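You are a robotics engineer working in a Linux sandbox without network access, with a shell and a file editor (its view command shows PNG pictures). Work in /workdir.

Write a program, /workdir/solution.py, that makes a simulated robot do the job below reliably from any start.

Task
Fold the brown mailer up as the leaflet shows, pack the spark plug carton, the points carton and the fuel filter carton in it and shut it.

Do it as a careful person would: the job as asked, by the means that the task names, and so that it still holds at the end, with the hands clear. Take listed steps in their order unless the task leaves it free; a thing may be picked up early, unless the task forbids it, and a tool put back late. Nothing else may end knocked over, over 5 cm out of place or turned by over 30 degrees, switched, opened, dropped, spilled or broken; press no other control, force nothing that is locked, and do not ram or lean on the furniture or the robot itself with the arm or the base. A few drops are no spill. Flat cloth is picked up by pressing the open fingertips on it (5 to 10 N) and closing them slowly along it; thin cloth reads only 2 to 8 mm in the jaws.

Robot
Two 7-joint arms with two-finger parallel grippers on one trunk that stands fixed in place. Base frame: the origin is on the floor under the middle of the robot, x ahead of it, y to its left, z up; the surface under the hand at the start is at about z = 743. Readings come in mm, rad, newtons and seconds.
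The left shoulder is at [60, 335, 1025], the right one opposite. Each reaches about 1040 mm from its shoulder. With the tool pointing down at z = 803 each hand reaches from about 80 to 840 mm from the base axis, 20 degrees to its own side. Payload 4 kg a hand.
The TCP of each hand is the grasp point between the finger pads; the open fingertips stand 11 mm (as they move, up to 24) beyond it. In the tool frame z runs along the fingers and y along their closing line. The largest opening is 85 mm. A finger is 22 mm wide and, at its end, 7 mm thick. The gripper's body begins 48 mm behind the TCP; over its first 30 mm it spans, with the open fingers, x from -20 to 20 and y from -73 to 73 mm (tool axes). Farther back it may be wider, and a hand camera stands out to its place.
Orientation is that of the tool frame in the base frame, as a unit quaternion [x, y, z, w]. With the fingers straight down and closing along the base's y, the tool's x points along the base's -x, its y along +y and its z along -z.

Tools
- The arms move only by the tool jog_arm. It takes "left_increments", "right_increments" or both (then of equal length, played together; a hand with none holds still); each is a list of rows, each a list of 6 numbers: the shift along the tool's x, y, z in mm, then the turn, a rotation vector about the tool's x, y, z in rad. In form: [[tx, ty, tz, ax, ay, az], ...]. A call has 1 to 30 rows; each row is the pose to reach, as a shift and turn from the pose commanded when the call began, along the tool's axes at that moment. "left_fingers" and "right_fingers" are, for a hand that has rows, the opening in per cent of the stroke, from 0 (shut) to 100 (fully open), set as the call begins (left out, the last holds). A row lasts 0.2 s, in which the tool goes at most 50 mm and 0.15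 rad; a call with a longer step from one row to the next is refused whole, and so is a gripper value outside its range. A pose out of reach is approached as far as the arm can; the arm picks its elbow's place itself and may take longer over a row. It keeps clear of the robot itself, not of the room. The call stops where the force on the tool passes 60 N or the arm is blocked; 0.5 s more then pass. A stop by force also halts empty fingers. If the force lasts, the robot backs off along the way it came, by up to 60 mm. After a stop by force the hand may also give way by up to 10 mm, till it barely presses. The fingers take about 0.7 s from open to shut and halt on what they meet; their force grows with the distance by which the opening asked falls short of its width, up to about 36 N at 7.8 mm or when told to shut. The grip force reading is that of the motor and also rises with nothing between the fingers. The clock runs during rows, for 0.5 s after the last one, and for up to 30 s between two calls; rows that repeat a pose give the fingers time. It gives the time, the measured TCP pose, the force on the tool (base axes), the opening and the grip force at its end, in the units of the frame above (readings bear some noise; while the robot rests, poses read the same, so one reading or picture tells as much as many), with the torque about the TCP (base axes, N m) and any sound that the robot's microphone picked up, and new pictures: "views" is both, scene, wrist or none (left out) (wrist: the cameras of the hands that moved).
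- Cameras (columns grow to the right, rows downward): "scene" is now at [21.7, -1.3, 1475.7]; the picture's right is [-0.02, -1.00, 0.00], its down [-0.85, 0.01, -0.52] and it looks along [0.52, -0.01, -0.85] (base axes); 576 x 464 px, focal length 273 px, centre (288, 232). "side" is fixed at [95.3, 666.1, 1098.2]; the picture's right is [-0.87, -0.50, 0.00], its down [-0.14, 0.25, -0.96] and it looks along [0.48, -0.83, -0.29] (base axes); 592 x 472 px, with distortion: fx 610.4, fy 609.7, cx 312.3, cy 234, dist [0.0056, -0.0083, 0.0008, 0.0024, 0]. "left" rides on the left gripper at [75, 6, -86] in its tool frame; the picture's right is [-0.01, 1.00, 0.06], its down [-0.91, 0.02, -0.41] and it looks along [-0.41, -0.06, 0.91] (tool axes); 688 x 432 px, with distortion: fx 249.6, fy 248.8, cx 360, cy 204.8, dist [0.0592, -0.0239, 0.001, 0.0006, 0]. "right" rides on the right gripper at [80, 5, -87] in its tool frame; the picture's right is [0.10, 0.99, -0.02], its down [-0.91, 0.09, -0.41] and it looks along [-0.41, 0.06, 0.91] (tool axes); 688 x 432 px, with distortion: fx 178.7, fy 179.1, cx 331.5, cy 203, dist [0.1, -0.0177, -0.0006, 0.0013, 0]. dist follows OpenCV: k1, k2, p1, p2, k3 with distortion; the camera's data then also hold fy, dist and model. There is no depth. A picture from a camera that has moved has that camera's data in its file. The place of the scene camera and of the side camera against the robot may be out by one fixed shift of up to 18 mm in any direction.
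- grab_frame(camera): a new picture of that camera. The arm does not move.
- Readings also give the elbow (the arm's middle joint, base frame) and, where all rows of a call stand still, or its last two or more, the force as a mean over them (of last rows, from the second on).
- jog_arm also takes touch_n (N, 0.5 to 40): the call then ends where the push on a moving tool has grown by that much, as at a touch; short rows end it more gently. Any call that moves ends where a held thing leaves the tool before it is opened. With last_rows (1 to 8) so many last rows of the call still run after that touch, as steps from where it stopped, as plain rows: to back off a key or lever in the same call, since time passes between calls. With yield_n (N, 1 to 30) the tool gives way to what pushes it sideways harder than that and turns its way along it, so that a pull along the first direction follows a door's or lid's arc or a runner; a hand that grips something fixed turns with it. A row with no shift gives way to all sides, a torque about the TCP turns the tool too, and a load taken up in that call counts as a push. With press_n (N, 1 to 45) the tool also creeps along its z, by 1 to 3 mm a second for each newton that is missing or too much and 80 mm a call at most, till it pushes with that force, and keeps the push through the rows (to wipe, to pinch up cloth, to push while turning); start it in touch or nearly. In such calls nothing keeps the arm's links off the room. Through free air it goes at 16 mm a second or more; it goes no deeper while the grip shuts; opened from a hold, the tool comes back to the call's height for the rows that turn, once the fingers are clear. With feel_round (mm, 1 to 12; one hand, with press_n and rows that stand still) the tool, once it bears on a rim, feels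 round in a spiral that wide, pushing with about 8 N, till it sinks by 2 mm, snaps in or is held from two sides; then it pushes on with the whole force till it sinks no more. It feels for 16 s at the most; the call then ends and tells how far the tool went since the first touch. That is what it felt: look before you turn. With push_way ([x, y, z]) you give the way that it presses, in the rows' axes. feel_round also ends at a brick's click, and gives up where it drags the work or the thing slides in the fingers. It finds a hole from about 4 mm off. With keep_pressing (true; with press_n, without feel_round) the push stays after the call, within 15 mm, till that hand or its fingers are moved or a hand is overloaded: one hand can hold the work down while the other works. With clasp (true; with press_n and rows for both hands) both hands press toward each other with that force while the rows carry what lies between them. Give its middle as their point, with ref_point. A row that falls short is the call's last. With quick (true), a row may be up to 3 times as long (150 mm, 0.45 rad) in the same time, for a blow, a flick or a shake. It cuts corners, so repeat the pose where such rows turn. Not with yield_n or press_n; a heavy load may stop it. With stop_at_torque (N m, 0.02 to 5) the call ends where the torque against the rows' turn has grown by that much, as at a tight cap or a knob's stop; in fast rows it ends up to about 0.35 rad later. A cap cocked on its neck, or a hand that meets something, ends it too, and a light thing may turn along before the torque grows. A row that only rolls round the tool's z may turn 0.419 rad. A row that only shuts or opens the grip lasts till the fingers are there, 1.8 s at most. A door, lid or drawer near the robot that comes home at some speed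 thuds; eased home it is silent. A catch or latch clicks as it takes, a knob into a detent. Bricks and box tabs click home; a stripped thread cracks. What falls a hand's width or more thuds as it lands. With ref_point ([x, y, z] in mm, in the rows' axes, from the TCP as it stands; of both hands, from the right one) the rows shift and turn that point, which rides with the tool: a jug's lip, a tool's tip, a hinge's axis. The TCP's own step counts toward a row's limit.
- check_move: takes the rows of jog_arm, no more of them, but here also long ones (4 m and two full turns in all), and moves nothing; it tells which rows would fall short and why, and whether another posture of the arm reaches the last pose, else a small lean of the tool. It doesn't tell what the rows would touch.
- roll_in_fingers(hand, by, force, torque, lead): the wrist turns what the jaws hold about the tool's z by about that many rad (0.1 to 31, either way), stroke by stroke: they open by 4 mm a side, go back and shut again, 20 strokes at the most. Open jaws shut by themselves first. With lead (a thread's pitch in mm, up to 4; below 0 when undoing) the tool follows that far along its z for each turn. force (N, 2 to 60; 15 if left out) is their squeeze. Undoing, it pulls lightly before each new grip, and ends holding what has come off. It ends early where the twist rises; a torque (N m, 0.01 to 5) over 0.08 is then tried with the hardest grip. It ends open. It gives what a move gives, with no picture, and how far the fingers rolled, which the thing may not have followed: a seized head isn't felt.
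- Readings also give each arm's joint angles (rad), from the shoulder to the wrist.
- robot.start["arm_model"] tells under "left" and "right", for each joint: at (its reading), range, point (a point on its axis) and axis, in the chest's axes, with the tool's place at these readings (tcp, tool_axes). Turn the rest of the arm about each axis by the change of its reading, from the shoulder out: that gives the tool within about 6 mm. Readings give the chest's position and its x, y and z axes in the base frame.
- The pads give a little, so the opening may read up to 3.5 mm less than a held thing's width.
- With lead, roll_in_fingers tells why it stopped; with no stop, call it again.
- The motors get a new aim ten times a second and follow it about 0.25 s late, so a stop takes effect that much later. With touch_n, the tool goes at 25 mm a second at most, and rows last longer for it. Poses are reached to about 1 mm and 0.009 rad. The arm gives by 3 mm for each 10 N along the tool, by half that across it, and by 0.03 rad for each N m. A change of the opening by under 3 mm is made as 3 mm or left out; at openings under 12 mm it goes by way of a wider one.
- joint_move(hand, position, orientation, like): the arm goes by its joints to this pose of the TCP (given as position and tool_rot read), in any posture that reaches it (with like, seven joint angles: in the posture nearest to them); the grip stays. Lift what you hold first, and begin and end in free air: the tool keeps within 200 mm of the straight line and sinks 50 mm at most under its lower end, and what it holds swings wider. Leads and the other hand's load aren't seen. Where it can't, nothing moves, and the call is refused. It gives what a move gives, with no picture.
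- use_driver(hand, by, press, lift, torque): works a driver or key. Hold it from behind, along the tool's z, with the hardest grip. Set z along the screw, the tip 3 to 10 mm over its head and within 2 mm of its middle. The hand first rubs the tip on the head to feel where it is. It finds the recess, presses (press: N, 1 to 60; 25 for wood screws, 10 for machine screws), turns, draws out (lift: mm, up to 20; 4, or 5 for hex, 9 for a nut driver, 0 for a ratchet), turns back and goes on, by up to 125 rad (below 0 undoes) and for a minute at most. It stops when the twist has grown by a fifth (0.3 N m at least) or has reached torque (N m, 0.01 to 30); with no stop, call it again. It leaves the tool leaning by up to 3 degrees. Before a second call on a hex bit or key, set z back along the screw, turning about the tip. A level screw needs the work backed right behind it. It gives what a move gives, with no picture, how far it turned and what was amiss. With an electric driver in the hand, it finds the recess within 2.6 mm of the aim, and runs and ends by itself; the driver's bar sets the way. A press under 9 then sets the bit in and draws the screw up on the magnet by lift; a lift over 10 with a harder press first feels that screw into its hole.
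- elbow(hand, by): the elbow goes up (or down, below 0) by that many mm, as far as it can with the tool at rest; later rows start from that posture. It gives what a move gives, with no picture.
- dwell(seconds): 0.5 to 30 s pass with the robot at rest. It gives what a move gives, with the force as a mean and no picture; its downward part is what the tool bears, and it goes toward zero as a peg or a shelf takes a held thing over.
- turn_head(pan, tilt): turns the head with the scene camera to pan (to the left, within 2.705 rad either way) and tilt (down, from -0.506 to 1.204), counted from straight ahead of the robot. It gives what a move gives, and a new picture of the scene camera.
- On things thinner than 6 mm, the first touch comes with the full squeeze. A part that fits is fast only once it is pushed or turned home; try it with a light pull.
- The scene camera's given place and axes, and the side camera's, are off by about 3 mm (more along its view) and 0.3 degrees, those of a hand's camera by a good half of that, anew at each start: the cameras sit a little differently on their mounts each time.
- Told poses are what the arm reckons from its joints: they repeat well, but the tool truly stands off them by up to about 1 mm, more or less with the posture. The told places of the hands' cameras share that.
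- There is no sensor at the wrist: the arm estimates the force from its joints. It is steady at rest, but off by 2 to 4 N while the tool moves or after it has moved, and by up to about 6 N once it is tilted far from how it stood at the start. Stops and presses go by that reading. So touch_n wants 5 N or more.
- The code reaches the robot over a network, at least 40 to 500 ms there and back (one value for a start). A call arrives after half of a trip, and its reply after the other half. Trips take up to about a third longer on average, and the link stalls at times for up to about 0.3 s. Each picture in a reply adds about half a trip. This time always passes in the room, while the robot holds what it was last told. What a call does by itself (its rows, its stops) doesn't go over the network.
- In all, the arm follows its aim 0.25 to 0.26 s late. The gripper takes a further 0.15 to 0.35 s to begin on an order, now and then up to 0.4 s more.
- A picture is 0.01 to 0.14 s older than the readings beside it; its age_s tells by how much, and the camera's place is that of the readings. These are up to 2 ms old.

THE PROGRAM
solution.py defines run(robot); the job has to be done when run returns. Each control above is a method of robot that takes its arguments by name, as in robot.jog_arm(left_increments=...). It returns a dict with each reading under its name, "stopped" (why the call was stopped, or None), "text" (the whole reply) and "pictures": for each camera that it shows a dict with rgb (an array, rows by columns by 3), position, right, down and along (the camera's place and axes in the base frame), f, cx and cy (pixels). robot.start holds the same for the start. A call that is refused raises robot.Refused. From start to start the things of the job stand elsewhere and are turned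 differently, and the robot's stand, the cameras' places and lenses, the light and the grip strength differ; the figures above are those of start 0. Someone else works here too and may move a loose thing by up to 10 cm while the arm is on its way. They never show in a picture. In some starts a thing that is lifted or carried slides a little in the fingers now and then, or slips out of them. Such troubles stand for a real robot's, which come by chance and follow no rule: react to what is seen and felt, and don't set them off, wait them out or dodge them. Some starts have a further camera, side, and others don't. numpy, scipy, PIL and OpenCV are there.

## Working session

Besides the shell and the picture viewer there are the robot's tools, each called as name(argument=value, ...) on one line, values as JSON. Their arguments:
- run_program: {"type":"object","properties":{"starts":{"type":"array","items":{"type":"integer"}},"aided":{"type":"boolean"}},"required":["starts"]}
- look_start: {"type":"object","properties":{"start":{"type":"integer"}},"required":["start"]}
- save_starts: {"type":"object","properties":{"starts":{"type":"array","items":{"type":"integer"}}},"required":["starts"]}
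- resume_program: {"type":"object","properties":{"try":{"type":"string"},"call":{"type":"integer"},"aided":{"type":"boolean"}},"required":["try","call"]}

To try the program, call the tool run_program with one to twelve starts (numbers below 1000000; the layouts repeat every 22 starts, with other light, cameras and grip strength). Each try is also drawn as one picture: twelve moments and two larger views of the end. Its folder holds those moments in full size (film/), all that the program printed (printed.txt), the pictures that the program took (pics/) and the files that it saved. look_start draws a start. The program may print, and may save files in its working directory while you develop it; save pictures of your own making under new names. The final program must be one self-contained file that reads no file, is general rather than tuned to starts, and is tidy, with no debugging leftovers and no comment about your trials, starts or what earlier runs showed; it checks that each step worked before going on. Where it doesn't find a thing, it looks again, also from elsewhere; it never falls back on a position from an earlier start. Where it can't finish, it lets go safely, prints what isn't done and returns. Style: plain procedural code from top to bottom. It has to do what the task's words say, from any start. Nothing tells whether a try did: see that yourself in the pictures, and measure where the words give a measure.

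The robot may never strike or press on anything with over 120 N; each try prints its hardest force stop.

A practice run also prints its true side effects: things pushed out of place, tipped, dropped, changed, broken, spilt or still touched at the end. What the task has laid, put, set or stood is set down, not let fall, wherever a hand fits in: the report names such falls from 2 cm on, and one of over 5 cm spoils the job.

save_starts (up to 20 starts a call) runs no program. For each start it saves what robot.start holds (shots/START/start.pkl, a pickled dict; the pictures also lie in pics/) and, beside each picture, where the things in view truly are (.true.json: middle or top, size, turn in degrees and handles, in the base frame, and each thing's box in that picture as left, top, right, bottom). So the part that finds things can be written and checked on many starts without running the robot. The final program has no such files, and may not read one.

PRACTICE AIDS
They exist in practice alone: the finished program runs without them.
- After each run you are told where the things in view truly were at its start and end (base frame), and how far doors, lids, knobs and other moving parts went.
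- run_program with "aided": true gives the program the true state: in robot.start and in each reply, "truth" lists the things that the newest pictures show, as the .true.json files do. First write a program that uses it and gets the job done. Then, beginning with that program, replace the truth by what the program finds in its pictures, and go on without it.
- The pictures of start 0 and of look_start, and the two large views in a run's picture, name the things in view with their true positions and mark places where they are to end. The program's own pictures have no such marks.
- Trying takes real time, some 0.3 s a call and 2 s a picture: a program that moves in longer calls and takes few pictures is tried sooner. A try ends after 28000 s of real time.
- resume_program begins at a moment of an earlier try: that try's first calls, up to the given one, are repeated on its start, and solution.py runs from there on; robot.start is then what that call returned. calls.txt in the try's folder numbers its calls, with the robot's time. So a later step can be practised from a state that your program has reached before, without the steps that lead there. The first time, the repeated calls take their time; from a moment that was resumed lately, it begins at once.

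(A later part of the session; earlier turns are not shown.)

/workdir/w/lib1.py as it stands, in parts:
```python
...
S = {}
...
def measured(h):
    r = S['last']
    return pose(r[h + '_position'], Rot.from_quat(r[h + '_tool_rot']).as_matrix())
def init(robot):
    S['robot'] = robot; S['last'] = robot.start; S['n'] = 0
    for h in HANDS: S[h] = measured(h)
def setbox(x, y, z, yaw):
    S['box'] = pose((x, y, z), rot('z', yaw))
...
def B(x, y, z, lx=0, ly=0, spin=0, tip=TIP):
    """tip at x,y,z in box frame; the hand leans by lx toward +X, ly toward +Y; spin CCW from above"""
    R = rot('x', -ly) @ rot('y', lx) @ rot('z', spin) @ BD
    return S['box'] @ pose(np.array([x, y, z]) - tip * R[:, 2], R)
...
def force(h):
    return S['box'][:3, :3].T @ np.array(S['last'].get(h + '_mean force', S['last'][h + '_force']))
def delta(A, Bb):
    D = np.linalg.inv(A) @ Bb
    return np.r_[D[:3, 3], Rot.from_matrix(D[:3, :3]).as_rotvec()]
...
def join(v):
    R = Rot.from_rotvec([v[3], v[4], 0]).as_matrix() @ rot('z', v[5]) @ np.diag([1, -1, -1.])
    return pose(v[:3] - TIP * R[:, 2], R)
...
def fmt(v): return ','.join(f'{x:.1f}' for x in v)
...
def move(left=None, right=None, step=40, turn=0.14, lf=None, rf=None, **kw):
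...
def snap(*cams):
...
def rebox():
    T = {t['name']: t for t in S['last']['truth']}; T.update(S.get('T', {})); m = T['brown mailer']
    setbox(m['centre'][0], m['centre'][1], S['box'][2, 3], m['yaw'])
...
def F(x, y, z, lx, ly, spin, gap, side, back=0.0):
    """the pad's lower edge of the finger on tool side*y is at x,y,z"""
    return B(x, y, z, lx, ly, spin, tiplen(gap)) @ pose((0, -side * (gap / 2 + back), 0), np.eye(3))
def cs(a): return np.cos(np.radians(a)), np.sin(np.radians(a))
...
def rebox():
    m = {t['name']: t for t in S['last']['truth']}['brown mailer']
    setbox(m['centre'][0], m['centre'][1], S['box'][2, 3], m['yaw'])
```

```bash
cd /workdir && cat w/lib1.py && cat w/t.py && ls runs | tail -20
```

```text
import numpy as np, cv2, pickle
from scipy.spatial.transform import Rotation as Rot
HANDS = ('left', 'right')
TIP = 24.0
S = {}
LOG = open('log.txt', 'w')
def log(*a):
    print(*a, file=LOG, flush=True)
def pose(p, R):
    T = np.eye(4); T[:3, :3] = R; T[:3, 3] = p
    return T
def rot(ax, deg):
    return Rot.from_euler(ax, deg, degrees=True).as_matrix()
def measured(h):
    r = S['last']
    return pose(r[h + '_position'], Rot.from_quat(r[h + '_tool_rot']).as_matrix())
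def init(robot):
    S['robot'] = robot; S['last'] = robot.start; S['n'] = 0
    for h in HANDS: S[h] = measured(h)
def setbox(x, y, z, yaw):
    S['box'] = pose((x, y, z), rot('z', yaw))
BD = np.array([[0, -1, 0], [-1, 0, 0], [0, 0, -1.0]])
def B(x, y, z, lx=0, ly=0, spin=0, tip=TIP):
    """tip at x,y,z in box frame; the hand leans by lx toward +X, ly toward +Y; spin CCW from above"""
    R = rot('x', -ly) @ rot('y', lx) @ rot('z', spin) @ BD
    return S['box'] @ pose(np.array([x, y, z]) - tip * R[:, 2], R)
def tipof(h, tip=TIP):
    T = np.linalg.inv(S['box']) @ measured(h)
    return T[:3, 3] + tip * T[:3, 2]
def force(h):
    return S['box'][:3, :3].T @ np.array(S['last'].get(h + '_mean force', S['last'][h + '_force']))
def delta(A, Bb):
    D = np.linalg.inv(A) @ Bb
    return np.r_[D[:3, 3], Rot.from_matrix(D[:3, :3]).as_rotvec()]
def part(A, d):
    return A @ pose(d[:3], Rot.from_rotvec(d[3:]).as_matrix())
def split(h, T):
    z = -T[:3, 2]; ax = np.cross([0, 0, 1], z); sw = ax / max(np.linalg.norm(ax), 1e-9) * np.arccos(np.clip(z[2], -1, 1))
    x = Rot.from_rotvec(-sw).apply(T[:3, 0]); lo = -235 if h == 'left' else -125
    return np.r_[T[:3, 3] + TIP * T[:3, 2], sw[:2], (np.degrees(np.arctan2(x[1], x[0])) - lo) % 360 + lo]
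def join(v):
    R = Rot.from_rotvec([v[3], v[4], 0]).as_matrix() @ rot('z', v[5]) @ np.diag([1, -1, -1.])
    return pose(v[:3] - TIP * R[:, 2], R)
def between(h, A, Bb, n):
    a, b = split(h, A), split(h, Bb)
    return [join(a + (b - a) * (i + 1) / n) for i in range(n)]
def nrows(h, A, Bb, step, turn):
    P = [A] + between(h, A, Bb, 6); d = np.array([delta(a, b) for a, b in zip(P, P[1:])])
    return int(6 * max(np.linalg.norm(d[:, :3], axis=1).max() / step, np.linalg.norm(d[:, 3:], axis=1).max() / turn)) + 1
def fmt(v): return ','.join(f'{x:.1f}' for x in v)
def note(r, hs, tag=''):
    S['last'] = r; S['n'] += 1
    extra = [l for l in r['text'].split('\n') if not l.startswith(('t:', 'left_', 'right_', 'chest', 'head', 'left joints', 'right joints'))]
    extra = ' | '.join(extra).replace('the force on the tool changed by as much as was asked; the commanded pose now lies on the row\'s line, as far along as the tool got', 'TOUCH').replace('out of reach, approached as far as the arm can', 'SHORT')
    log(S['n'], tag, *[f"{h[0]}({fmt(tipof(h))}) F({fmt(force(h))}) g{r[h+'_finger_gap']:.0f} e{np.linalg.norm(delta(S[h], measured(h))[:3]):.1f} j{fmt(r[h+'_joint angles'][4:])} el{r[h+'_elbow'][1]:.0f}" for h in hs], extra[:220], state(r.get('truth', [])))
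def state(T):
    T = {t['name']: t for t in T}
    m = T.get('brown mailer')
    return (f"[{m['centre'][0]:.0f},{m['centre'][1]:.0f},{m['centre'][2]:.0f} y{m['yaw']:.0f} t{m['tilt']:.0f}] " if m else '') + ' '.join(f"{short(n)}={t['now']:.0f}" for n, t in sorted(T.items()) if abs(t.get('now', 0)) > 0.6)
def move(left=None, right=None, step=40, turn=0.14, lf=None, rf=None, **kw):
    ways = {h: (w if isinstance(w, list) else [w]) for h, w in zip(HANDS, (left, right)) if w is not None}
    rows = {h: [] for h in ways}; at = {h: S[h] for h in ways}
    for k in range(max(map(len, ways.values()))):
        to = {h: w[min(k, len(w) - 1)] for h, w in ways.items()}
        n = max(nrows(h, at[h], to[h], step, turn) for h in ways)
        for h in ways:
            rows[h] += between(h, at[h], to[h], n)
            at[h] = rows[h][-1]
    N = len(next(iter(rows.values())))
    for i in range(0, N, 30):
        a = dict(kw)
        for h in ways:
            a[h + '_increments'] = [delta(S[h], T).tolist() for T in rows[h][i:i + 30]]
        if lf is not None: a['left_fingers'] = lf
        if rf is not None: a['right_fingers'] = rf
        r = S['robot'].jog_arm(**a); S['last'] = r
        for h in ways: S[h] = rows[h][i:i + 30][-1]
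        note(r, list(ways))
        for h in ways:
            if r['stopped'] or 'press_n' in kw or np.linalg.norm(delta(S[h], measured(h))[:3]) > 15: S[h] = measured(h)
        if 'out of reach' in r['text'] or (r['stopped'] and 'touch_n' not in kw):
            log(r['text']); snap('side', 'scene'); raise SystemExit
        if r['stopped']: break
    return r
def dwell(s):
    note(S['robot'].dwell(seconds=s), HANDS, 'dwell')
SH = {'left ': 'L', 'right ': 'R', 'brown mailer ': '', ' wall': '', 'wall ': '', 'front ear': 'fe', 'back ear': 'be', 'lid wing': 'wing', ' flap': ''}
def short(n):
    for a, b in SH.items(): n = n.replace(a, b)
    return n
def snap(*cams):
    T = {}
    for c in cams:
        r = S['robot'].grab_frame(camera=c); S['n'] += 1
        T.update({t['name']: t for t in r.get('truth', [])})
    if not cams: T = {t['name']: t for t in S['last'].get('truth', [])}
    log('   ', S['n'], *cams, state(T.values()))
    S['T'] = T
    return T
def rebox():
    T = {t['name']: t for t in S['last']['truth']}; T.update(S.get('T', {})); m = T['brown mailer']
    setbox(m['centre'][0], m['centre'][1], S['box'][2, 3], m['yaw'])
def sync(*hs):
    for h in hs: S[h] = measured(h)
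def tiplen(gap):
    return float(np.interp(gap, [0, 20, 43, 65, 85], [24, 24, 22.3, 17.8, 11]))
def F(x, y, z, lx, ly, spin, gap, side, back=0.0):
    """the pad's lower edge of the finger on tool side*y is at x,y,z"""
    return B(x, y, z, lx, ly, spin, tiplen(gap)) @ pose((0, -side * (gap / 2 + back), 0), np.eye(3))
def cs(a): return np.cos(np.radians(a)), np.sin(np.radians(a))
def hold(h, n=20):
    return move(**{h: [S[h]] * 5}, press_n=n, keep_pressing=True, push_way=(S[h][:3, :3].T @ [0, 0, -1]).tolist())
def ang(n): return {short(t['name']):t.get('now') for t in S['last']['truth']}.get(n)
def shift(T, x=0, y=0, z=0):
    return pose(S['box'][:3, :3] @ [x, y, z], np.eye(3)) @ T
def pct(gap): return gap / 85 * 100
def pin(h, x, y, lx, ly=0, spin=0, n=22):
    """hold the floor down"""
    T = B(x, y, 0, lx, ly, spin); R = T[:3, :3]
    z = 3 + 11 * abs(R[2, 0]) + 7 * abs(R[2, 1])
    move(**{h: B(x, y, z + 12, lx, ly, spin)}); sync(h)
    off = n * (0.35 * np.array([0, 0, -1.]) + 0.2 * R[:, 2] * -R[2, 2])
    move(**{h: pose(off, np.eye(3)) @ B(x, y, z, lx, ly, spin)}, step=6)
    S[h + 'up'] = B(x, y, z + 10, lx, ly, spin)
def unpin(h, up=70):
    move(**{h: S[h + 'up']}, step=8)
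    move(**{h: shift(S[h + 'up'], z=up)}); sync(h)
def rebox():
    m = {t['name']: t for t in S['last']['truth']}['brown mailer']
    setbox(m['centre'][0], m['centre'][1], S['box'][2, 3], m['yaw'])
def drag(x,y,yaw):
    move(B(120,0,60,15),B(-120,0,60,-15),lf=0,rf=0)
    move(B(120,0,15,15),B(-120,0,15,-15)); sync(*HANDS)
    move(B(120,0,0,15),B(-120,0,0,-15),step=5)
    b=S['box']; x0,y0,z=b[:3,3]; a0=np.degrees(np.arctan2(b[1,0],b[0,0])); L=[];R=[]
    for t in np.linspace(0,1,9)[1:]:
        setbox(x0+(x-x0)*t,y0+(y-y0)*t,z,a0+(yaw-a0)*t); L.append(B(120,0,0,15)); R.append(B(-120,0,0,-15))
    move(L,R,step=15)
    move(B(120,0,15,15),B(-120,0,15,-15),step=6); rebox()
def front(over=155):
    W=lambda y,z,x=-22: B(x,y-11,z)
    move(B(0,35,50,30,0,90),W(-122,20),rf=0); pin('left',0,35,30,0,90,40); sync('right')
    move(right=W(-122,0.3),step=8)
    P=S['left']
    move(shift(P,y=-3),W(-56.5-47,0.3),step=5)
    def arc(a):
        r=np.interp(a,[0,60,90,130],[47,48,50,57]); return W(-56.5-r*cs(a)[0],0.3+r*cs(a)[1])
    for A in ((5,10),(20,30),(40,50,60),(70,80,90),(100,110,120),(130,140,150,over)):
        move(right=[arc(a) for a in A],step=8)
    snap('side')
    move(right=[W(-5,40),W(-25,66)],step=15); rebox()
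def back(over=155):
    W=lambda y,z,ly=8,g=45: F(-30,y,z,0,ly,-90,g,1)
    unpin('left'); move(B(40,-28,80,35),[W(0,110),W(284,60),W(284,25)]); pin('left',40,-28,35); sync('right'); snap('scene')
    move(right=W(284,0,8),step=8)
    move(right=[W(224+43*cs(a)[0],0+45*cs(a)[1]) for a in range(0,71,10)],step=8); snap('side')
def run(robot):
    init(robot); setbox(0,0,736,0); rebox()
    front()
003_start0
004_start0
005_start1
006_start1
007_start1
008_start1
009_start1
010_start1
011_start4
012_start4
013_start4
```

View /workdir/start0/pics/000_scene.png

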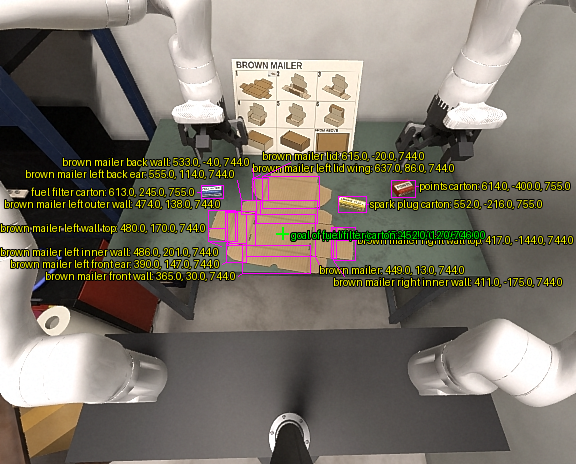

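```bash
cd /workdir && ls runs/013_start4 runs/013_start4/pics runs/013_start4/film && cat runs/013_start4/log.txt && cat w/m.py w/l.sh w/cam.py w/sum.py w/ik.py
```

```text
runs/013_start4:
calls.txt
film
film.png
log.txt
pics
printed.txt
solution.py

runs/013_start4/film:
00_0s.png
01_5s.png
02_5s.png
03_11s.png
04_18s.png
05_18s.png
06_23s.png
07_23s.png
08_28s.png
09_35s.png
10_35s.png
11_40s.png

runs/013_start4/pics:
028_side.json
028_side.png
1  l(-0.2,34.4,50.8) F(0.7,-1.1,0.8) g0 e1.0 j-0.9,0.6,-1.2 el252 r(-21.3,-132.1,19.9) F(0.8,0.3,0.7) g0 e1.1 j0.1,1.3,-0.5 el-167  [537,8,737 y90 t0] 
2  l(-0.6,34.7,20.6) F(1.0,-1.5,1.9) g0 e0.6 j-0.9,0.5,-1.1 el255  [537,8,737 y90 t0] 
3  l(-2.1,34.4,7.7) F(8.8,7.1,36.2) g0 e19.2 j-0.9,0.5,-1.1 el257  [537,7,737 y90 t0] 
4  r(-22.3,-133.9,-0.2) F(0.9,1.0,0.0) g0 e1.0 j0.1,1.2,-0.5 el-163  [537,7,737 y90 t0] 
5  l(-2.2,34.3,7.7) F(10.2,10.4,39.4) g0 e2.8 j-0.9,0.5,-1.1 el255 r(-23.0,-125.3,4.8) F(2.4,-14.0,-0.9) g0 e11.1 j0.1,1.1,-0.5 el-165  [537,7,737 y90 t0] front=4
6  r(-23.1,-124.3,11.8) F(1.5,-13.3,-1.3) g0 e10.4 j0.1,1.2,-0.5 el-166  [537,7,737 y90 t0] front=11
7  r(-23.1,-118.3,28.6) F(2.0,-11.8,0.4) g0 e10.3 j0.1,1.2,-0.5 el-168  [537,7,737 y90 t0] front=29
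8  r(-23.2,-99.9,49.0) F(-0.7,-9.6,6.1) g0 e10.7 j0.1,1.2,-0.6 el-175  [537,7,737 y90 t0] front=57
9  r(-23.4,-73.9,58.5) F(-2.5,-4.9,9.3) g0 e10.3 j0.1,1.1,-0.6 el-177  [537,7,737 y90 t0] front=85
10  r(-23.5,-42.5,53.2) F(-1.2,-1.9,7.2) g0 e5.8 j0.1,1.1,-0.6 el-177  [537,7,737 y90 t0] front=117
11  r(-23.8,-21.1,35.6) F(-3.9,-1.3,16.9) g0 e12.4 j0.1,1.0,-0.6 el-174  [537,7,737 y90 t0] front=144 Lfe=-19 Rfe=-19
    12 side [537,7,737 y90 t0] front=145 Lfe=-21 Rfe=-21
13  r(-21.9,-37.1,65.2) F(0.3,0.2,0.7) g0 e1.4 j0.1,1.1,-0.6 el-178  [537,7,737 y90 t0] front=74 Lfe=-9 Rfe=-9
import sys, cv2, numpy as np
# usage: m.py out cols scale rot files...
out,cols,sc,rot=sys.argv[1],int(sys.argv[2]),float(sys.argv[3]),int(sys.argv[4])
ims=[]
for f in sys.argv[5:]:
    im=cv2.imread(f)
    if rot: im=im[::-1,::-1]
    im=cv2.resize(im,None,fx=sc,fy=sc,interpolation=cv2.INTER_CUBIC if sc>1 else cv2.INTER_AREA)
    cv2.putText(im,f.split('/')[-1][:-4],(3,14),0,0.5,(0,255,255),1)
    ims.append(im)
H=max(i.shape[0] for i in ims);W=max(i.shape[1] for i in ims)
ims=[cv2.copyMakeBorder(i,0,H-i.shape[0],0,W-i.shape[1],0) for i in ims]
while len(ims)%cols: ims.append(ims[0]*0)
cv2.imwrite(out,np.vstack([np.hstack(ims[i:i+cols]) for i in range(0,len(ims),cols)]))
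d=$(ls -d /workdir/runs/* | tail -1); echo $d; cat $d/log.txt
import numpy as np, cv2
def project(pic, P):
    P=np.asarray(P,float); d=P-np.array(pic['position'])
    z=d@np.array(pic['along']); x=d@np.array(pic['right'])/z; y=d@np.array(pic['down'])/z
    k=pic.get('dist')
    ok=(z>1)
    if k is not None:
        r2=x*x+y*y; g=1+k[0]*r2+k[1]*r2*r2+k[4]*r2**3
        ok&=(1+3*k[0]*r2+5*k[1]*r2*r2)>0.05
        x,y=x*g+2*k[2]*x*y+k[3]*(r2+2*x*x), y*g+k[2]*(r2+2*y*y)+2*k[3]*x*y
    uv=np.stack([pic['f']*x+pic['cx'],pic.get('fy',pic['f'])*y+pic['cy']],-1)
    uv[~ok]=-1e4
    return uv
def rectify(pic,c,yaw,z,xr,yr,s):
    a=np.radians(yaw); ex=np.array([np.cos(a),np.sin(a),0]); ey=np.array([-np.sin(a),np.cos(a),0])
    X,Y=np.meshgrid(np.arange(xr[0],xr[1],1/s),np.arange(yr[1],yr[0],-1/s))
    P=np.array([c[0],c[1],z])+X[...,None]*ex+Y[...,None]*ey
    uv=project(pic,P).astype(np.float32)
    return cv2.remap(np.ascontiguousarray(pic['rgb'][:,:,::-1]),uv[...,0],uv[...,1],cv2.INTER_CUBIC)
import pickle, json, glob, numpy as np, cv2
def truth(s):
    T={}
    for f in glob.glob(f'shots/{s}/pics/*.true.json'):
        for t in json.load(open(f))['things']:
            T[t['name']]=t
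    return T
if __name__=='__main__':
    ims=[]
    for s in range(40):
        T=truth(s)
        d=pickle.load(open(f'shots/{s}/start.pkl','rb'))
        print(s,list(d['pictures']),[ (p['rgb'].shape[:2],p['f']) for p in d['pictures'].values()])
        for n,t in T.items():
            if 'size' in t: print('   ',n,t.get('centre',t.get('top')),t['size'],t['yaw'])
        ims.append(cv2.resize(d['pictures']['scene']['rgb'][:,:,::-1],(576,464))[30:330,60:516])
    T=truth(0)
    for n,t in T.items(): print(t)
    cv2.imwrite('w/a.png',np.vstack([np.hstack(ims[i*4:i*4+4]) for i in range(6)]))
import pickle, numpy as np
from scipy.spatial.transform import Rotation as Rot
from scipy.optimize import least_squares
M=pickle.load(open('/workdir/shots/0/start.pkl','rb'))['arm_model']
def fk(h,q):
    m=M[h]; R=np.eye(3); t=np.zeros(3); pts=[];axs=[]
    for i in range(7):
        p=np.array(m['point'][i]); a=np.array(m['axis'][i]); a/=np.linalg.norm(a)
        pts.append(R@p+t+[0,0,1025]); axs.append(R@a)
        Q=Rot.from_rotvec(a*(q[i]-m['at'][i])).as_matrix()
        t=t+R@(p-Q@p); R=R@Q
    T=np.eye(4); T[:3,:3]=R@np.array(m['tool_axes']).T; T[:3,3]=R@np.array(m['tcp'])+t+[0,0,1025]
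    return T,np.array(pts),np.array(axs)
def simple(h,T):
    """j4, and least |j6| over elbow swivel (elbow high or outward)"""
    w=T[:3,3]-309.5*T[:3,2]; s=np.array([60,335 if h=='left' else -335,1025.]); d=np.linalg.norm(w-s)
    if d>734: return None
    j4=np.pi-np.arccos(np.clip((421**2+314**2-d*d)/(2*421*314),-1,1))
    u=(w-s)/d; a=(421**2-314**2+d*d)/(2*d); r=np.sqrt(421**2-a*a)
    up=np.array([0,0,1.])-u*u[2]; up/=np.linalg.norm(up); v=np.cross(up,u)*(1 if h=='left' else -1)
    out=[]
    for sw in np.radians([0,30,60]):
        e=s+a*u+r*(np.cos(sw)*up+np.sin(sw)*v); f=(w-e)/314
        out.append(np.arccos(f@T[:3,2]))
    return j4,min(out)
if __name__=='__main__':
    for x,y in ((400,40),(435,40),(560,0),(560,-60),(620,40),(730,136),(800,40),(826,40)):
        print(x,y)
        for lx in (0,25,45):
            s=''
            for ly in (-45,-30,-15,0,15,30,45):
                R=Rot.from_euler('y',ly,degrees=True).as_matrix()@Rot.from_euler('x',-lx,degrees=True).as_matrix()@np.diag([-1,1,-1.])
                T=np.eye(4);T[:3,:3]=R;T[:3,3]=np.array([x,y,755])-20*R[:,2]
                r=simple('left',T)
                s+=f' {ly}:'+('far      ' if r is None else f'{r[0]:.2f}/{r[1]:.2f}')+('!' if r is None or r[0]>2.5 or r[1]>2 else ' ')
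            print('   lx',lx,s)
```

View /workdir/runs/013_start4/film.png

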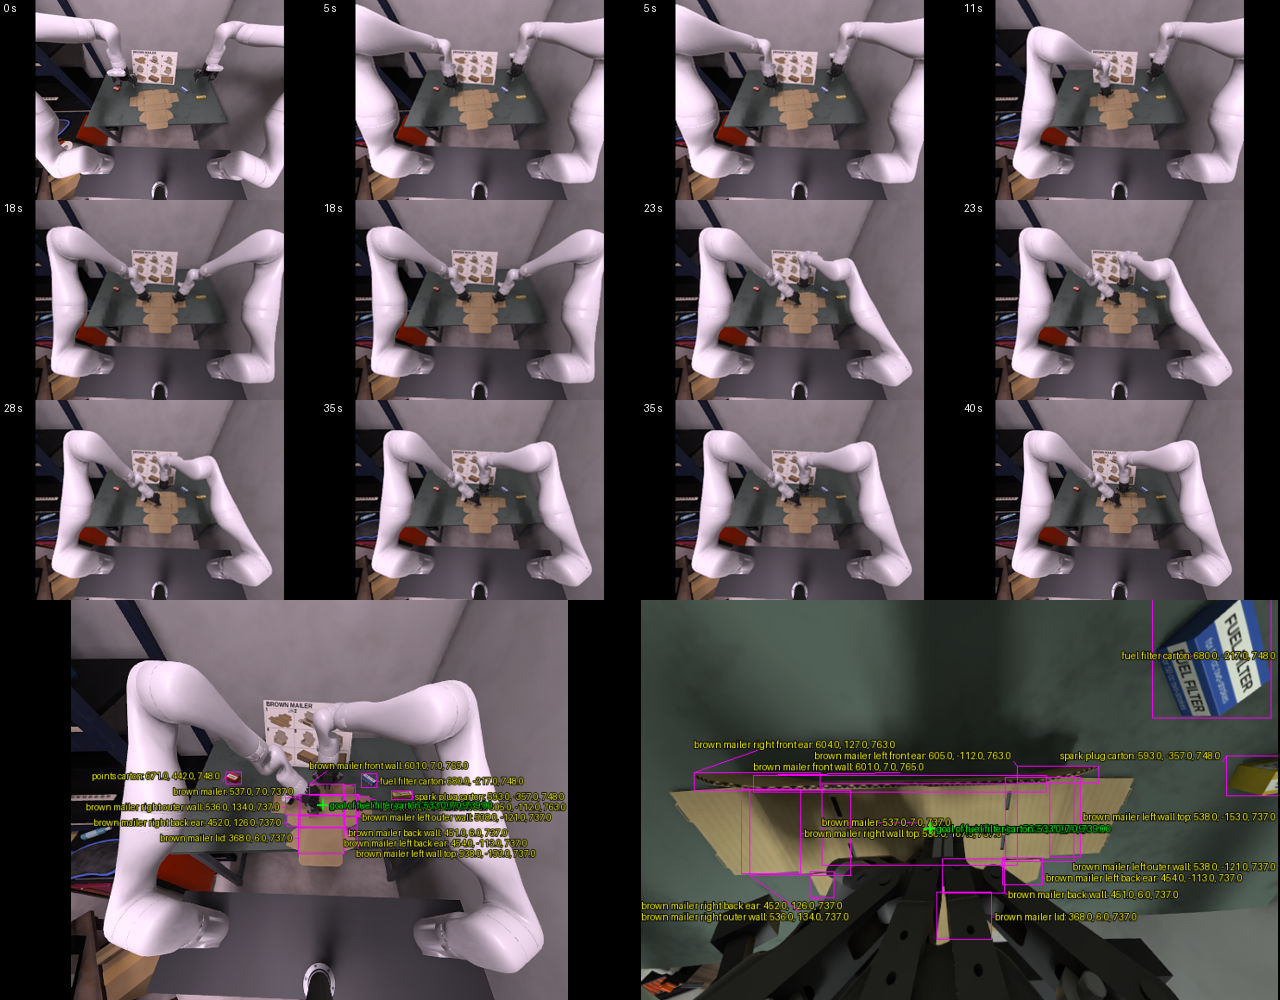

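View /workdir/runs/013_start4/pics/028_side.png

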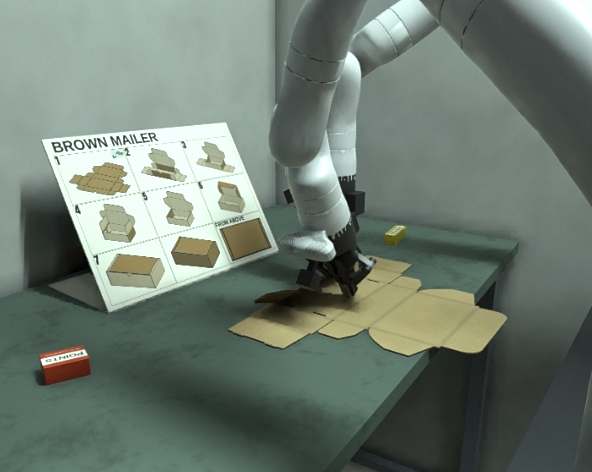

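```bash
cd /workdir && python - <<'E'
s=open('w/lib1.py').read()
s=s.replace(""" g{r[h+'_finger_gap']:.0f} e{np.linalg.norm(delta(S[h], measured(h))[:3]):.1f} j{fmt(r[h+'_joint angles'][4:])} el{r[h+'_elbow'][1]:.0f}\"""",""" g{r[h+'_finger_gap']:.0f}\"""")
s=s.replace("def fmt(v): return ','.join(f'{x:.1f}' for x in v)","def fmt(v): return ','.join(f'{x:.0f}' for x in v)\ndef fmt1(v): return ','.join(f'{x:.1f}' for x in v)").replace("F({fmt(force(h))})","F({fmt1(force(h))})")
open('w/lib1.py','w').write(s)
E
cat > w/e.py <<'E'
def run(robot):
    init(robot); setbox(0,0,736,0); rebox()
    def O(a,r=50):
        c,s=cs(a); return B(-22,-56.5-r*c-1.5*s-11,1.5+r*s-1.5*c)
    def I(a,r=50):
        c,s=cs(a); return B(-22,-56.5-r*c+1.5*s+11,1.5+r*s+1.5*c)
    def O2(a):
        c,s=cs(a); return B(-22,-56.5-45*c-1.5*s+11*np.interp(a,[90,120],[-1,1]),1.5+45*s-1.5*c)
    move(right=[I(90)],step=10)
    for a in (65,55,45,85,30,20,85,3,85):
        move(right=[I(a)] if a!=85 else [I(50),I(85)],step=10)
    move(right=[I(85,80),B(-22,-135,80),B(-22,-135,5),O(10)],step=20)
    for A in ((30,),(50,),(70,),(80,90,),(70,),(50,),(30,10)):
        move(right=[O(a) for a in A],step=10)
E
cat w/lib1.py w/t.py w/e.py > solution.py
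```

```text
(no output)
```

resume_program(try="013_start4", call=22, aided=true)

```text
start 4: the program ran to its end; ended at 64 s after 18 calls; force stops 0; side effects: spares box is still touched; picture: runs/014_start4/film.png
truly, at the start (base frame, mm): brown mailer middle [565.0, 68.0, 737.0], turned 99.0 degrees; spark plug carton middle [593.0, -357.0, 748.0], turned 99.0 degrees; brown mailer inside top [561.0, 67.0, 739.0], turned 99.0 degrees; points carton middle [671.0, 442.0, 748.0], turned 66.0 degrees; fuel filter carton middle [680.0, -217.0, 748.0], turned -134.0 degrees; brown mailer right wall top middle [540.0, 225.0, 737.0], turned to 0.0 degrees (shut 90.0, open 0.0); brown mailer right inner wall middle [535.0, 257.0, 737.0], turned to 0.0 degrees (shut 90.0, open 0.0); brown mailer right back ear middle [463.0, 173.0, 737.0], turned to 0.0 degrees (shut 90.0, open 0.0); brown mailer right outer wall middle [545.0, 193.0, 737.0], turned to -0.0 degrees (shut 90.0, open 0.0); brown mailer left inner wall middle [595.0, -122.0, 737.0], turned to 0.0 degrees (shut 90.0, open 0.0); brown mailer right lid wing middle [380.0, 148.0, 737.0], turned to 0.0 degrees (shut 90.0, open 0.0); brown mailer right front ear middle [629.0, 199.0, 737.0], turned to -0.0 degrees (shut 90.0, open 0.0); brown mailer left wall top middle [590.0, -90.0, 737.0], turned to 0.0 degrees (shut 90.0, open 0.0); brown mailer back wall middle [480.0, 54.0, 737.0], turned to -0.0 degrees (shut 90.0, open 0.0); brown mailer left outer wall middle [585.0, -58.0, 737.0], turned to -0.0 degrees (shut 90.0, open 0.0); brown mailer lid middle [397.0, 41.0, 737.0], turned to -0.0 degrees (shut 90.0, open 0.0)
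truly, at the end (base frame, mm): brown mailer middle [538.0, 6.0, 737.0], turned 90.0 degrees; spark plug carton middle [593.0, -357.0, 748.0], turned 99.0 degrees; brown mailer inside top [534.0, 6.0, 739.0], turned 90.0 degrees; points carton middle [671.0, 442.0, 748.0], turned 66.0 degrees; fuel filter carton middle [680.0, -217.0, 748.0], turned -134.0 degrees; brown mailer front wall middle [614.0, 7.0, 759.0], turned to 48.1 degrees (shut 90.0, open 0.0); brown mailer back wall middle [453.0, 6.0, 737.0], turned to 0.0 degrees (shut 90.0, open 0.0); brown mailer left front ear middle [616.0, -113.0, 756.0], turned to -5.6 degrees (shut 90.0, open 0.0); brown mailer right back ear middle [453.0, 126.0, 737.0], turned to 0.0 degrees (shut 90.0, open 0.0); brown mailer right outer wall middle [538.0, 134.0, 737.0], turned to 0.0 degrees (shut 90.0, open 0.0); brown mailer lid middle [369.0, 5.0, 737.0], turned to -0.0 degrees (shut 90.0, open 0.0); brown mailer left back ear middle [455.0, -114.0, 737.0], turned to 0.0 degrees (shut 90.0, open 0.0); brown mailer left outer wall middle [539.0, -121.0, 737.0], turned to 0.0 degrees (shut 90.0, open 0.0); brown mailer right front ear middle [614.0, 126.0, 756.0], turned to -5.6 degrees (shut 90.0, open 0.0); brown mailer right wall top middle [537.0, 166.0, 737.0], turned to 0.1 degrees (shut 90.0, open 0.0); brown mailer right lid wing middle [367.0, 114.0, 737.0], turned to 0.0 degrees (shut 90.0, open 0.0)
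truly, parts that move: brown mailer right wall top turns from 90 (shut) to 0 (open) degrees: 0 at the start, 0 to 0.1 on the way, 0.1 at the end; brown mailer right inner wall turns from 90 (shut) to 0 (open) degrees: 0 at the start, 0 to 0 on the way, -0 at the end; brown mailer right back ear turns from 90 (shut) to 0 (open) degrees: 0 at the start, 0 to 0 on the way, 0 at the end; brown mailer right outer wall turns from 90 (shut) to 0 (open) degrees: -0 at the start, -0 to -0 on the way, 0 at the end; brown mailer left inner wall turns from 90 (shut) to 0 (open) degrees: 0 at the start, 0 to 0 on the way, -0 at the end; brown mailer right lid wing turns from 90 (shut) to 0 (open) degrees: 0 at the start, 0 to 0 on the way, 0 at the end; brown mailer right front ear turns from 90 (shut) to 0 (open) degrees: -0 at the start, -20.8 to -0 on the way, -5.6 at the end; brown mailer left wall top turns from 90 (shut) to 0 (open) degrees: 0 at the start, 0 to 0.1 on the way, 0.1 at the end
```

```bash
cd /workdir && sh w/l.sh
```

```text
/workdir/runs/014_start4
1  r(-22,-44,51) F(0.7,0.8,1.5) g0  [537,7,737 y90 t0] front=74 Lfe=-9 Rfe=-9
2  r(-23,-65,47) F(-0.1,1.1,0.4) g0  [537,7,737 y90 t0] front=65 Lfe=-9 Rfe=-9
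3  r(-22,-73,43) F(0.4,2.0,0.9) g0  [537,7,737 y90 t0] front=56 Lfe=-8 Rfe=-8
4  r(-22,-79,39) F(1.1,1.3,1.9) g0  [537,7,737 y90 t0] front=47 Lfe=-5 Rfe=-5
5  r(-22,-48,51) F(-1.2,-0.6,0.6) g0  [537,7,737 y90 t0] front=57 Lfe=-6 Rfe=-6
6  r(-22,-88,28) F(-0.0,1.5,2.7) g0  [538,7,737 y90 t0] front=31 Lfe=-3 Rfe=-3
7  r(-22,-92,20) F(0.1,0.7,3.6) g0  [538,7,737 y90 t0] front=21 Lfe=-2 Rfe=-2
8  r(-22,-48,51) F(0.9,-1.3,0.9) g0  [538,7,737 y90 t0] front=48 Lfe=-6 Rfe=-6
9  r(-22,-95,5) F(1.9,1.3,2.2) g0  [538,6,737 y90 t0] front=3
10  r(-22,-49,51) F(-0.6,-0.8,1.0) g0  [538,6,737 y90 t0] front=31 Lfe=-3 Rfe=-3
11  r(-22,-118,10) F(0.7,-1.8,3.6) g0  [538,6,737 y90 t0] front=34 Lfe=-3 Rfe=-3
12  r(-22,-112,25) F(-0.1,-1.0,0.6) g0  [538,6,737 y90 t0] front=44 Lfe=-5 Rfe=-5
13  r(-22,-101,38) F(0.4,-1.0,-0.5) g0  [538,6,737 y90 t0] front=58 Lfe=-6 Rfe=-6
14  r(-22,-86,47) F(0.4,-1.1,-0.6) g0  [538,6,737 y90 t0] front=75 Lfe=-6 Rfe=-6
15  r(-22,-69,51) F(0.5,-2.0,0.7) g0  [538,6,737 y90 t0] front=92 Lfe=-6 Rfe=-6
16  r(-22,-86,48) F(0.4,-0.1,0.9) g0  [538,6,737 y90 t0] front=74 Lfe=-6 Rfe=-6
17  r(-22,-101,38) F(-0.9,1.2,2.2) g0  [538,6,737 y90 t0] front=59 Lfe=-6 Rfe=-6
18  r(-22,-116,8) F(0.9,0.2,1.1) g0  [538,6,737 y90 t0] front=48 Lfe=-6 Rfe=-6
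```

```bash
cd /workdir
cat > w/e.py <<'E'
def run(robot):
    init(robot); setbox(0,0,736,0); rebox()
    def O(a,r=50,d=0):
        c,s=cs(a); return B(-22,-56.5-r*c-1.5*s-11,1.5+r*s-1.5*c-d)
    for d in (10,18,28):
        move(right=[B(-22,-36,75),B(-22,-100,75),O(60,45)],step=20)
        move(right=[O(90,45),O(110,50),O(130,55),O(150,57)],step=10)
        move(right=O(160,57,d),step=5)
        move(right=O(160,57,d+4),step=5); snap('side')
        move(right=[O(150,57),O(130,62),O(110,70),B(-22,-36,75)],step=15)
E
cat w/lib1.py w/t.py w/e.py > solution.py
```

```text
(no output)
```

resume_program(try="013_start4", call=22, aided=true)

```text
start 4: the program ran to its end; ended at 67 s after 18 calls; force stops 1, the hardest at 68 N; side effects: spares box is still touched; spares box front is still touched; picture: runs/015_start4/film.png
truly, at the start (base frame, mm): brown mailer middle [565.0, 68.0, 737.0], turned 99.0 degrees; spark plug carton middle [593.0, -357.0, 748.0], turned 99.0 degrees; brown mailer inside top [561.0, 67.0, 739.0], turned 99.0 degrees; points carton middle [671.0, 442.0, 748.0], turned 66.0 degrees; fuel filter carton middle [680.0, -217.0, 748.0], turned -134.0 degrees; brown mailer right wall top middle [540.0, 225.0, 737.0], turned to 0.0 degrees (shut 90.0, open 0.0); brown mailer right inner wall middle [535.0, 257.0, 737.0], turned to 0.0 degrees (shut 90.0, open 0.0); brown mailer right back ear middle [463.0, 173.0, 737.0], turned to 0.0 degrees (shut 90.0, open 0.0); brown mailer right outer wall middle [545.0, 193.0, 737.0], turned to -0.0 degrees (shut 90.0, open 0.0); brown mailer left inner wall middle [595.0, -122.0, 737.0], turned to 0.0 degrees (shut 90.0, open 0.0); brown mailer right lid wing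 middle [380.0, 148.0, 737.0], turned to 0.0 degrees (shut 90.0, open 0.0); brown mailer right front ear middle [629.0, 199.0, 737.0], turned to -0.0 degrees (shut 90.0, open 0.0); brown mailer left wall top middle [590.0, -90.0, 737.0], turned to 0.0 degrees (shut 90.0, open 0.0); brown mailer back wall middle [480.0, 54.0, 737.0], turned to -0.0 degrees (shut 90.0, open 0.0); brown mailer left outer wall middle [585.0, -58.0, 737.0], turned to -0.0 degrees (shut 90.0, open 0.0); brown mailer lid middle [397.0, 41.0, 737.0], turned to -0.0 degrees (shut 90.0, open 0.0)
truly, at the end (base frame, mm): brown mailer middle [538.0, 7.0, 737.0], turned 90.0 degrees; spark plug carton middle [593.0, -357.0, 748.0], turned 99.0 degrees; brown mailer inside top [534.0, 7.0, 739.0], turned 90.0 degrees; points carton middle [671.0, 442.0, 748.0], turned 66.0 degrees; fuel filter carton middle [680.0, -217.0, 748.0], turned -134.0 degrees; brown mailer front wall middle [567.0, 7.0, 748.0], turned to 159.1 degrees (shut 90.0, open 0.0); brown mailer back wall middle [452.0, 6.0, 737.0], turned to 0.0 degrees (shut 90.0, open 0.0); brown mailer left front ear middle [578.0, -95.0, 769.0], turned to -73.5 degrees (shut 90.0, open 0.0); brown mailer right front ear middle [576.0, 109.0, 769.0], turned to -73.5 degrees (shut 90.0, open 0.0); brown mailer left outer wall middle [538.0, -121.0, 737.0], turned to 0.0 degrees (shut 90.0, open 0.0); brown mailer right back ear middle [453.0, 126.0, 737.0], turned to 0.0 degrees (shut 90.0, open 0.0); brown mailer right outer wall middle [537.0, 134.0, 737.0], turned to 0.0 degrees (shut 90.0, open 0.0); brown mailer lid middle [368.0, 6.0, 737.0], turned to -0.0 degrees (shut 90.0, open 0.0); brown mailer left back ear middle [454.0,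 -114.0, 737.0], turned to 0.0 degrees (shut 90.0, open 0.0); brown mailer left wall top middle [539.0, -153.0, 737.0], turned to 0.1 degrees (shut 90.0, open 0.0); brown mailer right wall top middle [537.0, 166.0, 737.0], turned to 0.1 degrees (shut 90.0, open 0.0)
truly, parts that move: brown mailer right wall top turns from 90 (shut) to 0 (open) degrees: 0 at the start, 0 to 0.1 on the way, 0.1 at the end; brown mailer right inner wall turns from 90 (shut) to 0 (open) degrees: 0 at the start, 0 to 0 on the way, 0 at the end; brown mailer right back ear turns from 90 (shut) to 0 (open) degrees: 0 at the start, 0 to 0 on the way, 0 at the end; brown mailer right outer wall turns from 90 (shut) to 0 (open) degrees: -0 at the start, -0 to -0 on the way, 0 at the end; brown mailer left inner wall turns from 90 (shut) to 0 (open) degrees: 0 at the start, 0 to 0 on the way, 0 at the end; brown mailer right lid wing turns from 90 (shut) to 0 (open) degrees: 0 at the start, 0 to 0 on the way, 0 at the end; brown mailer right front ear turns from 90 (shut) to 0 (open) degrees: -0 at the start, -78.9 to -0 on the way, -73.5 at the end; brown mailer left wall top turns from 90 (shut) to 0 (open) degrees: 0 at the start, 0 to 0.1 on the way, 0.1 at the end
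```

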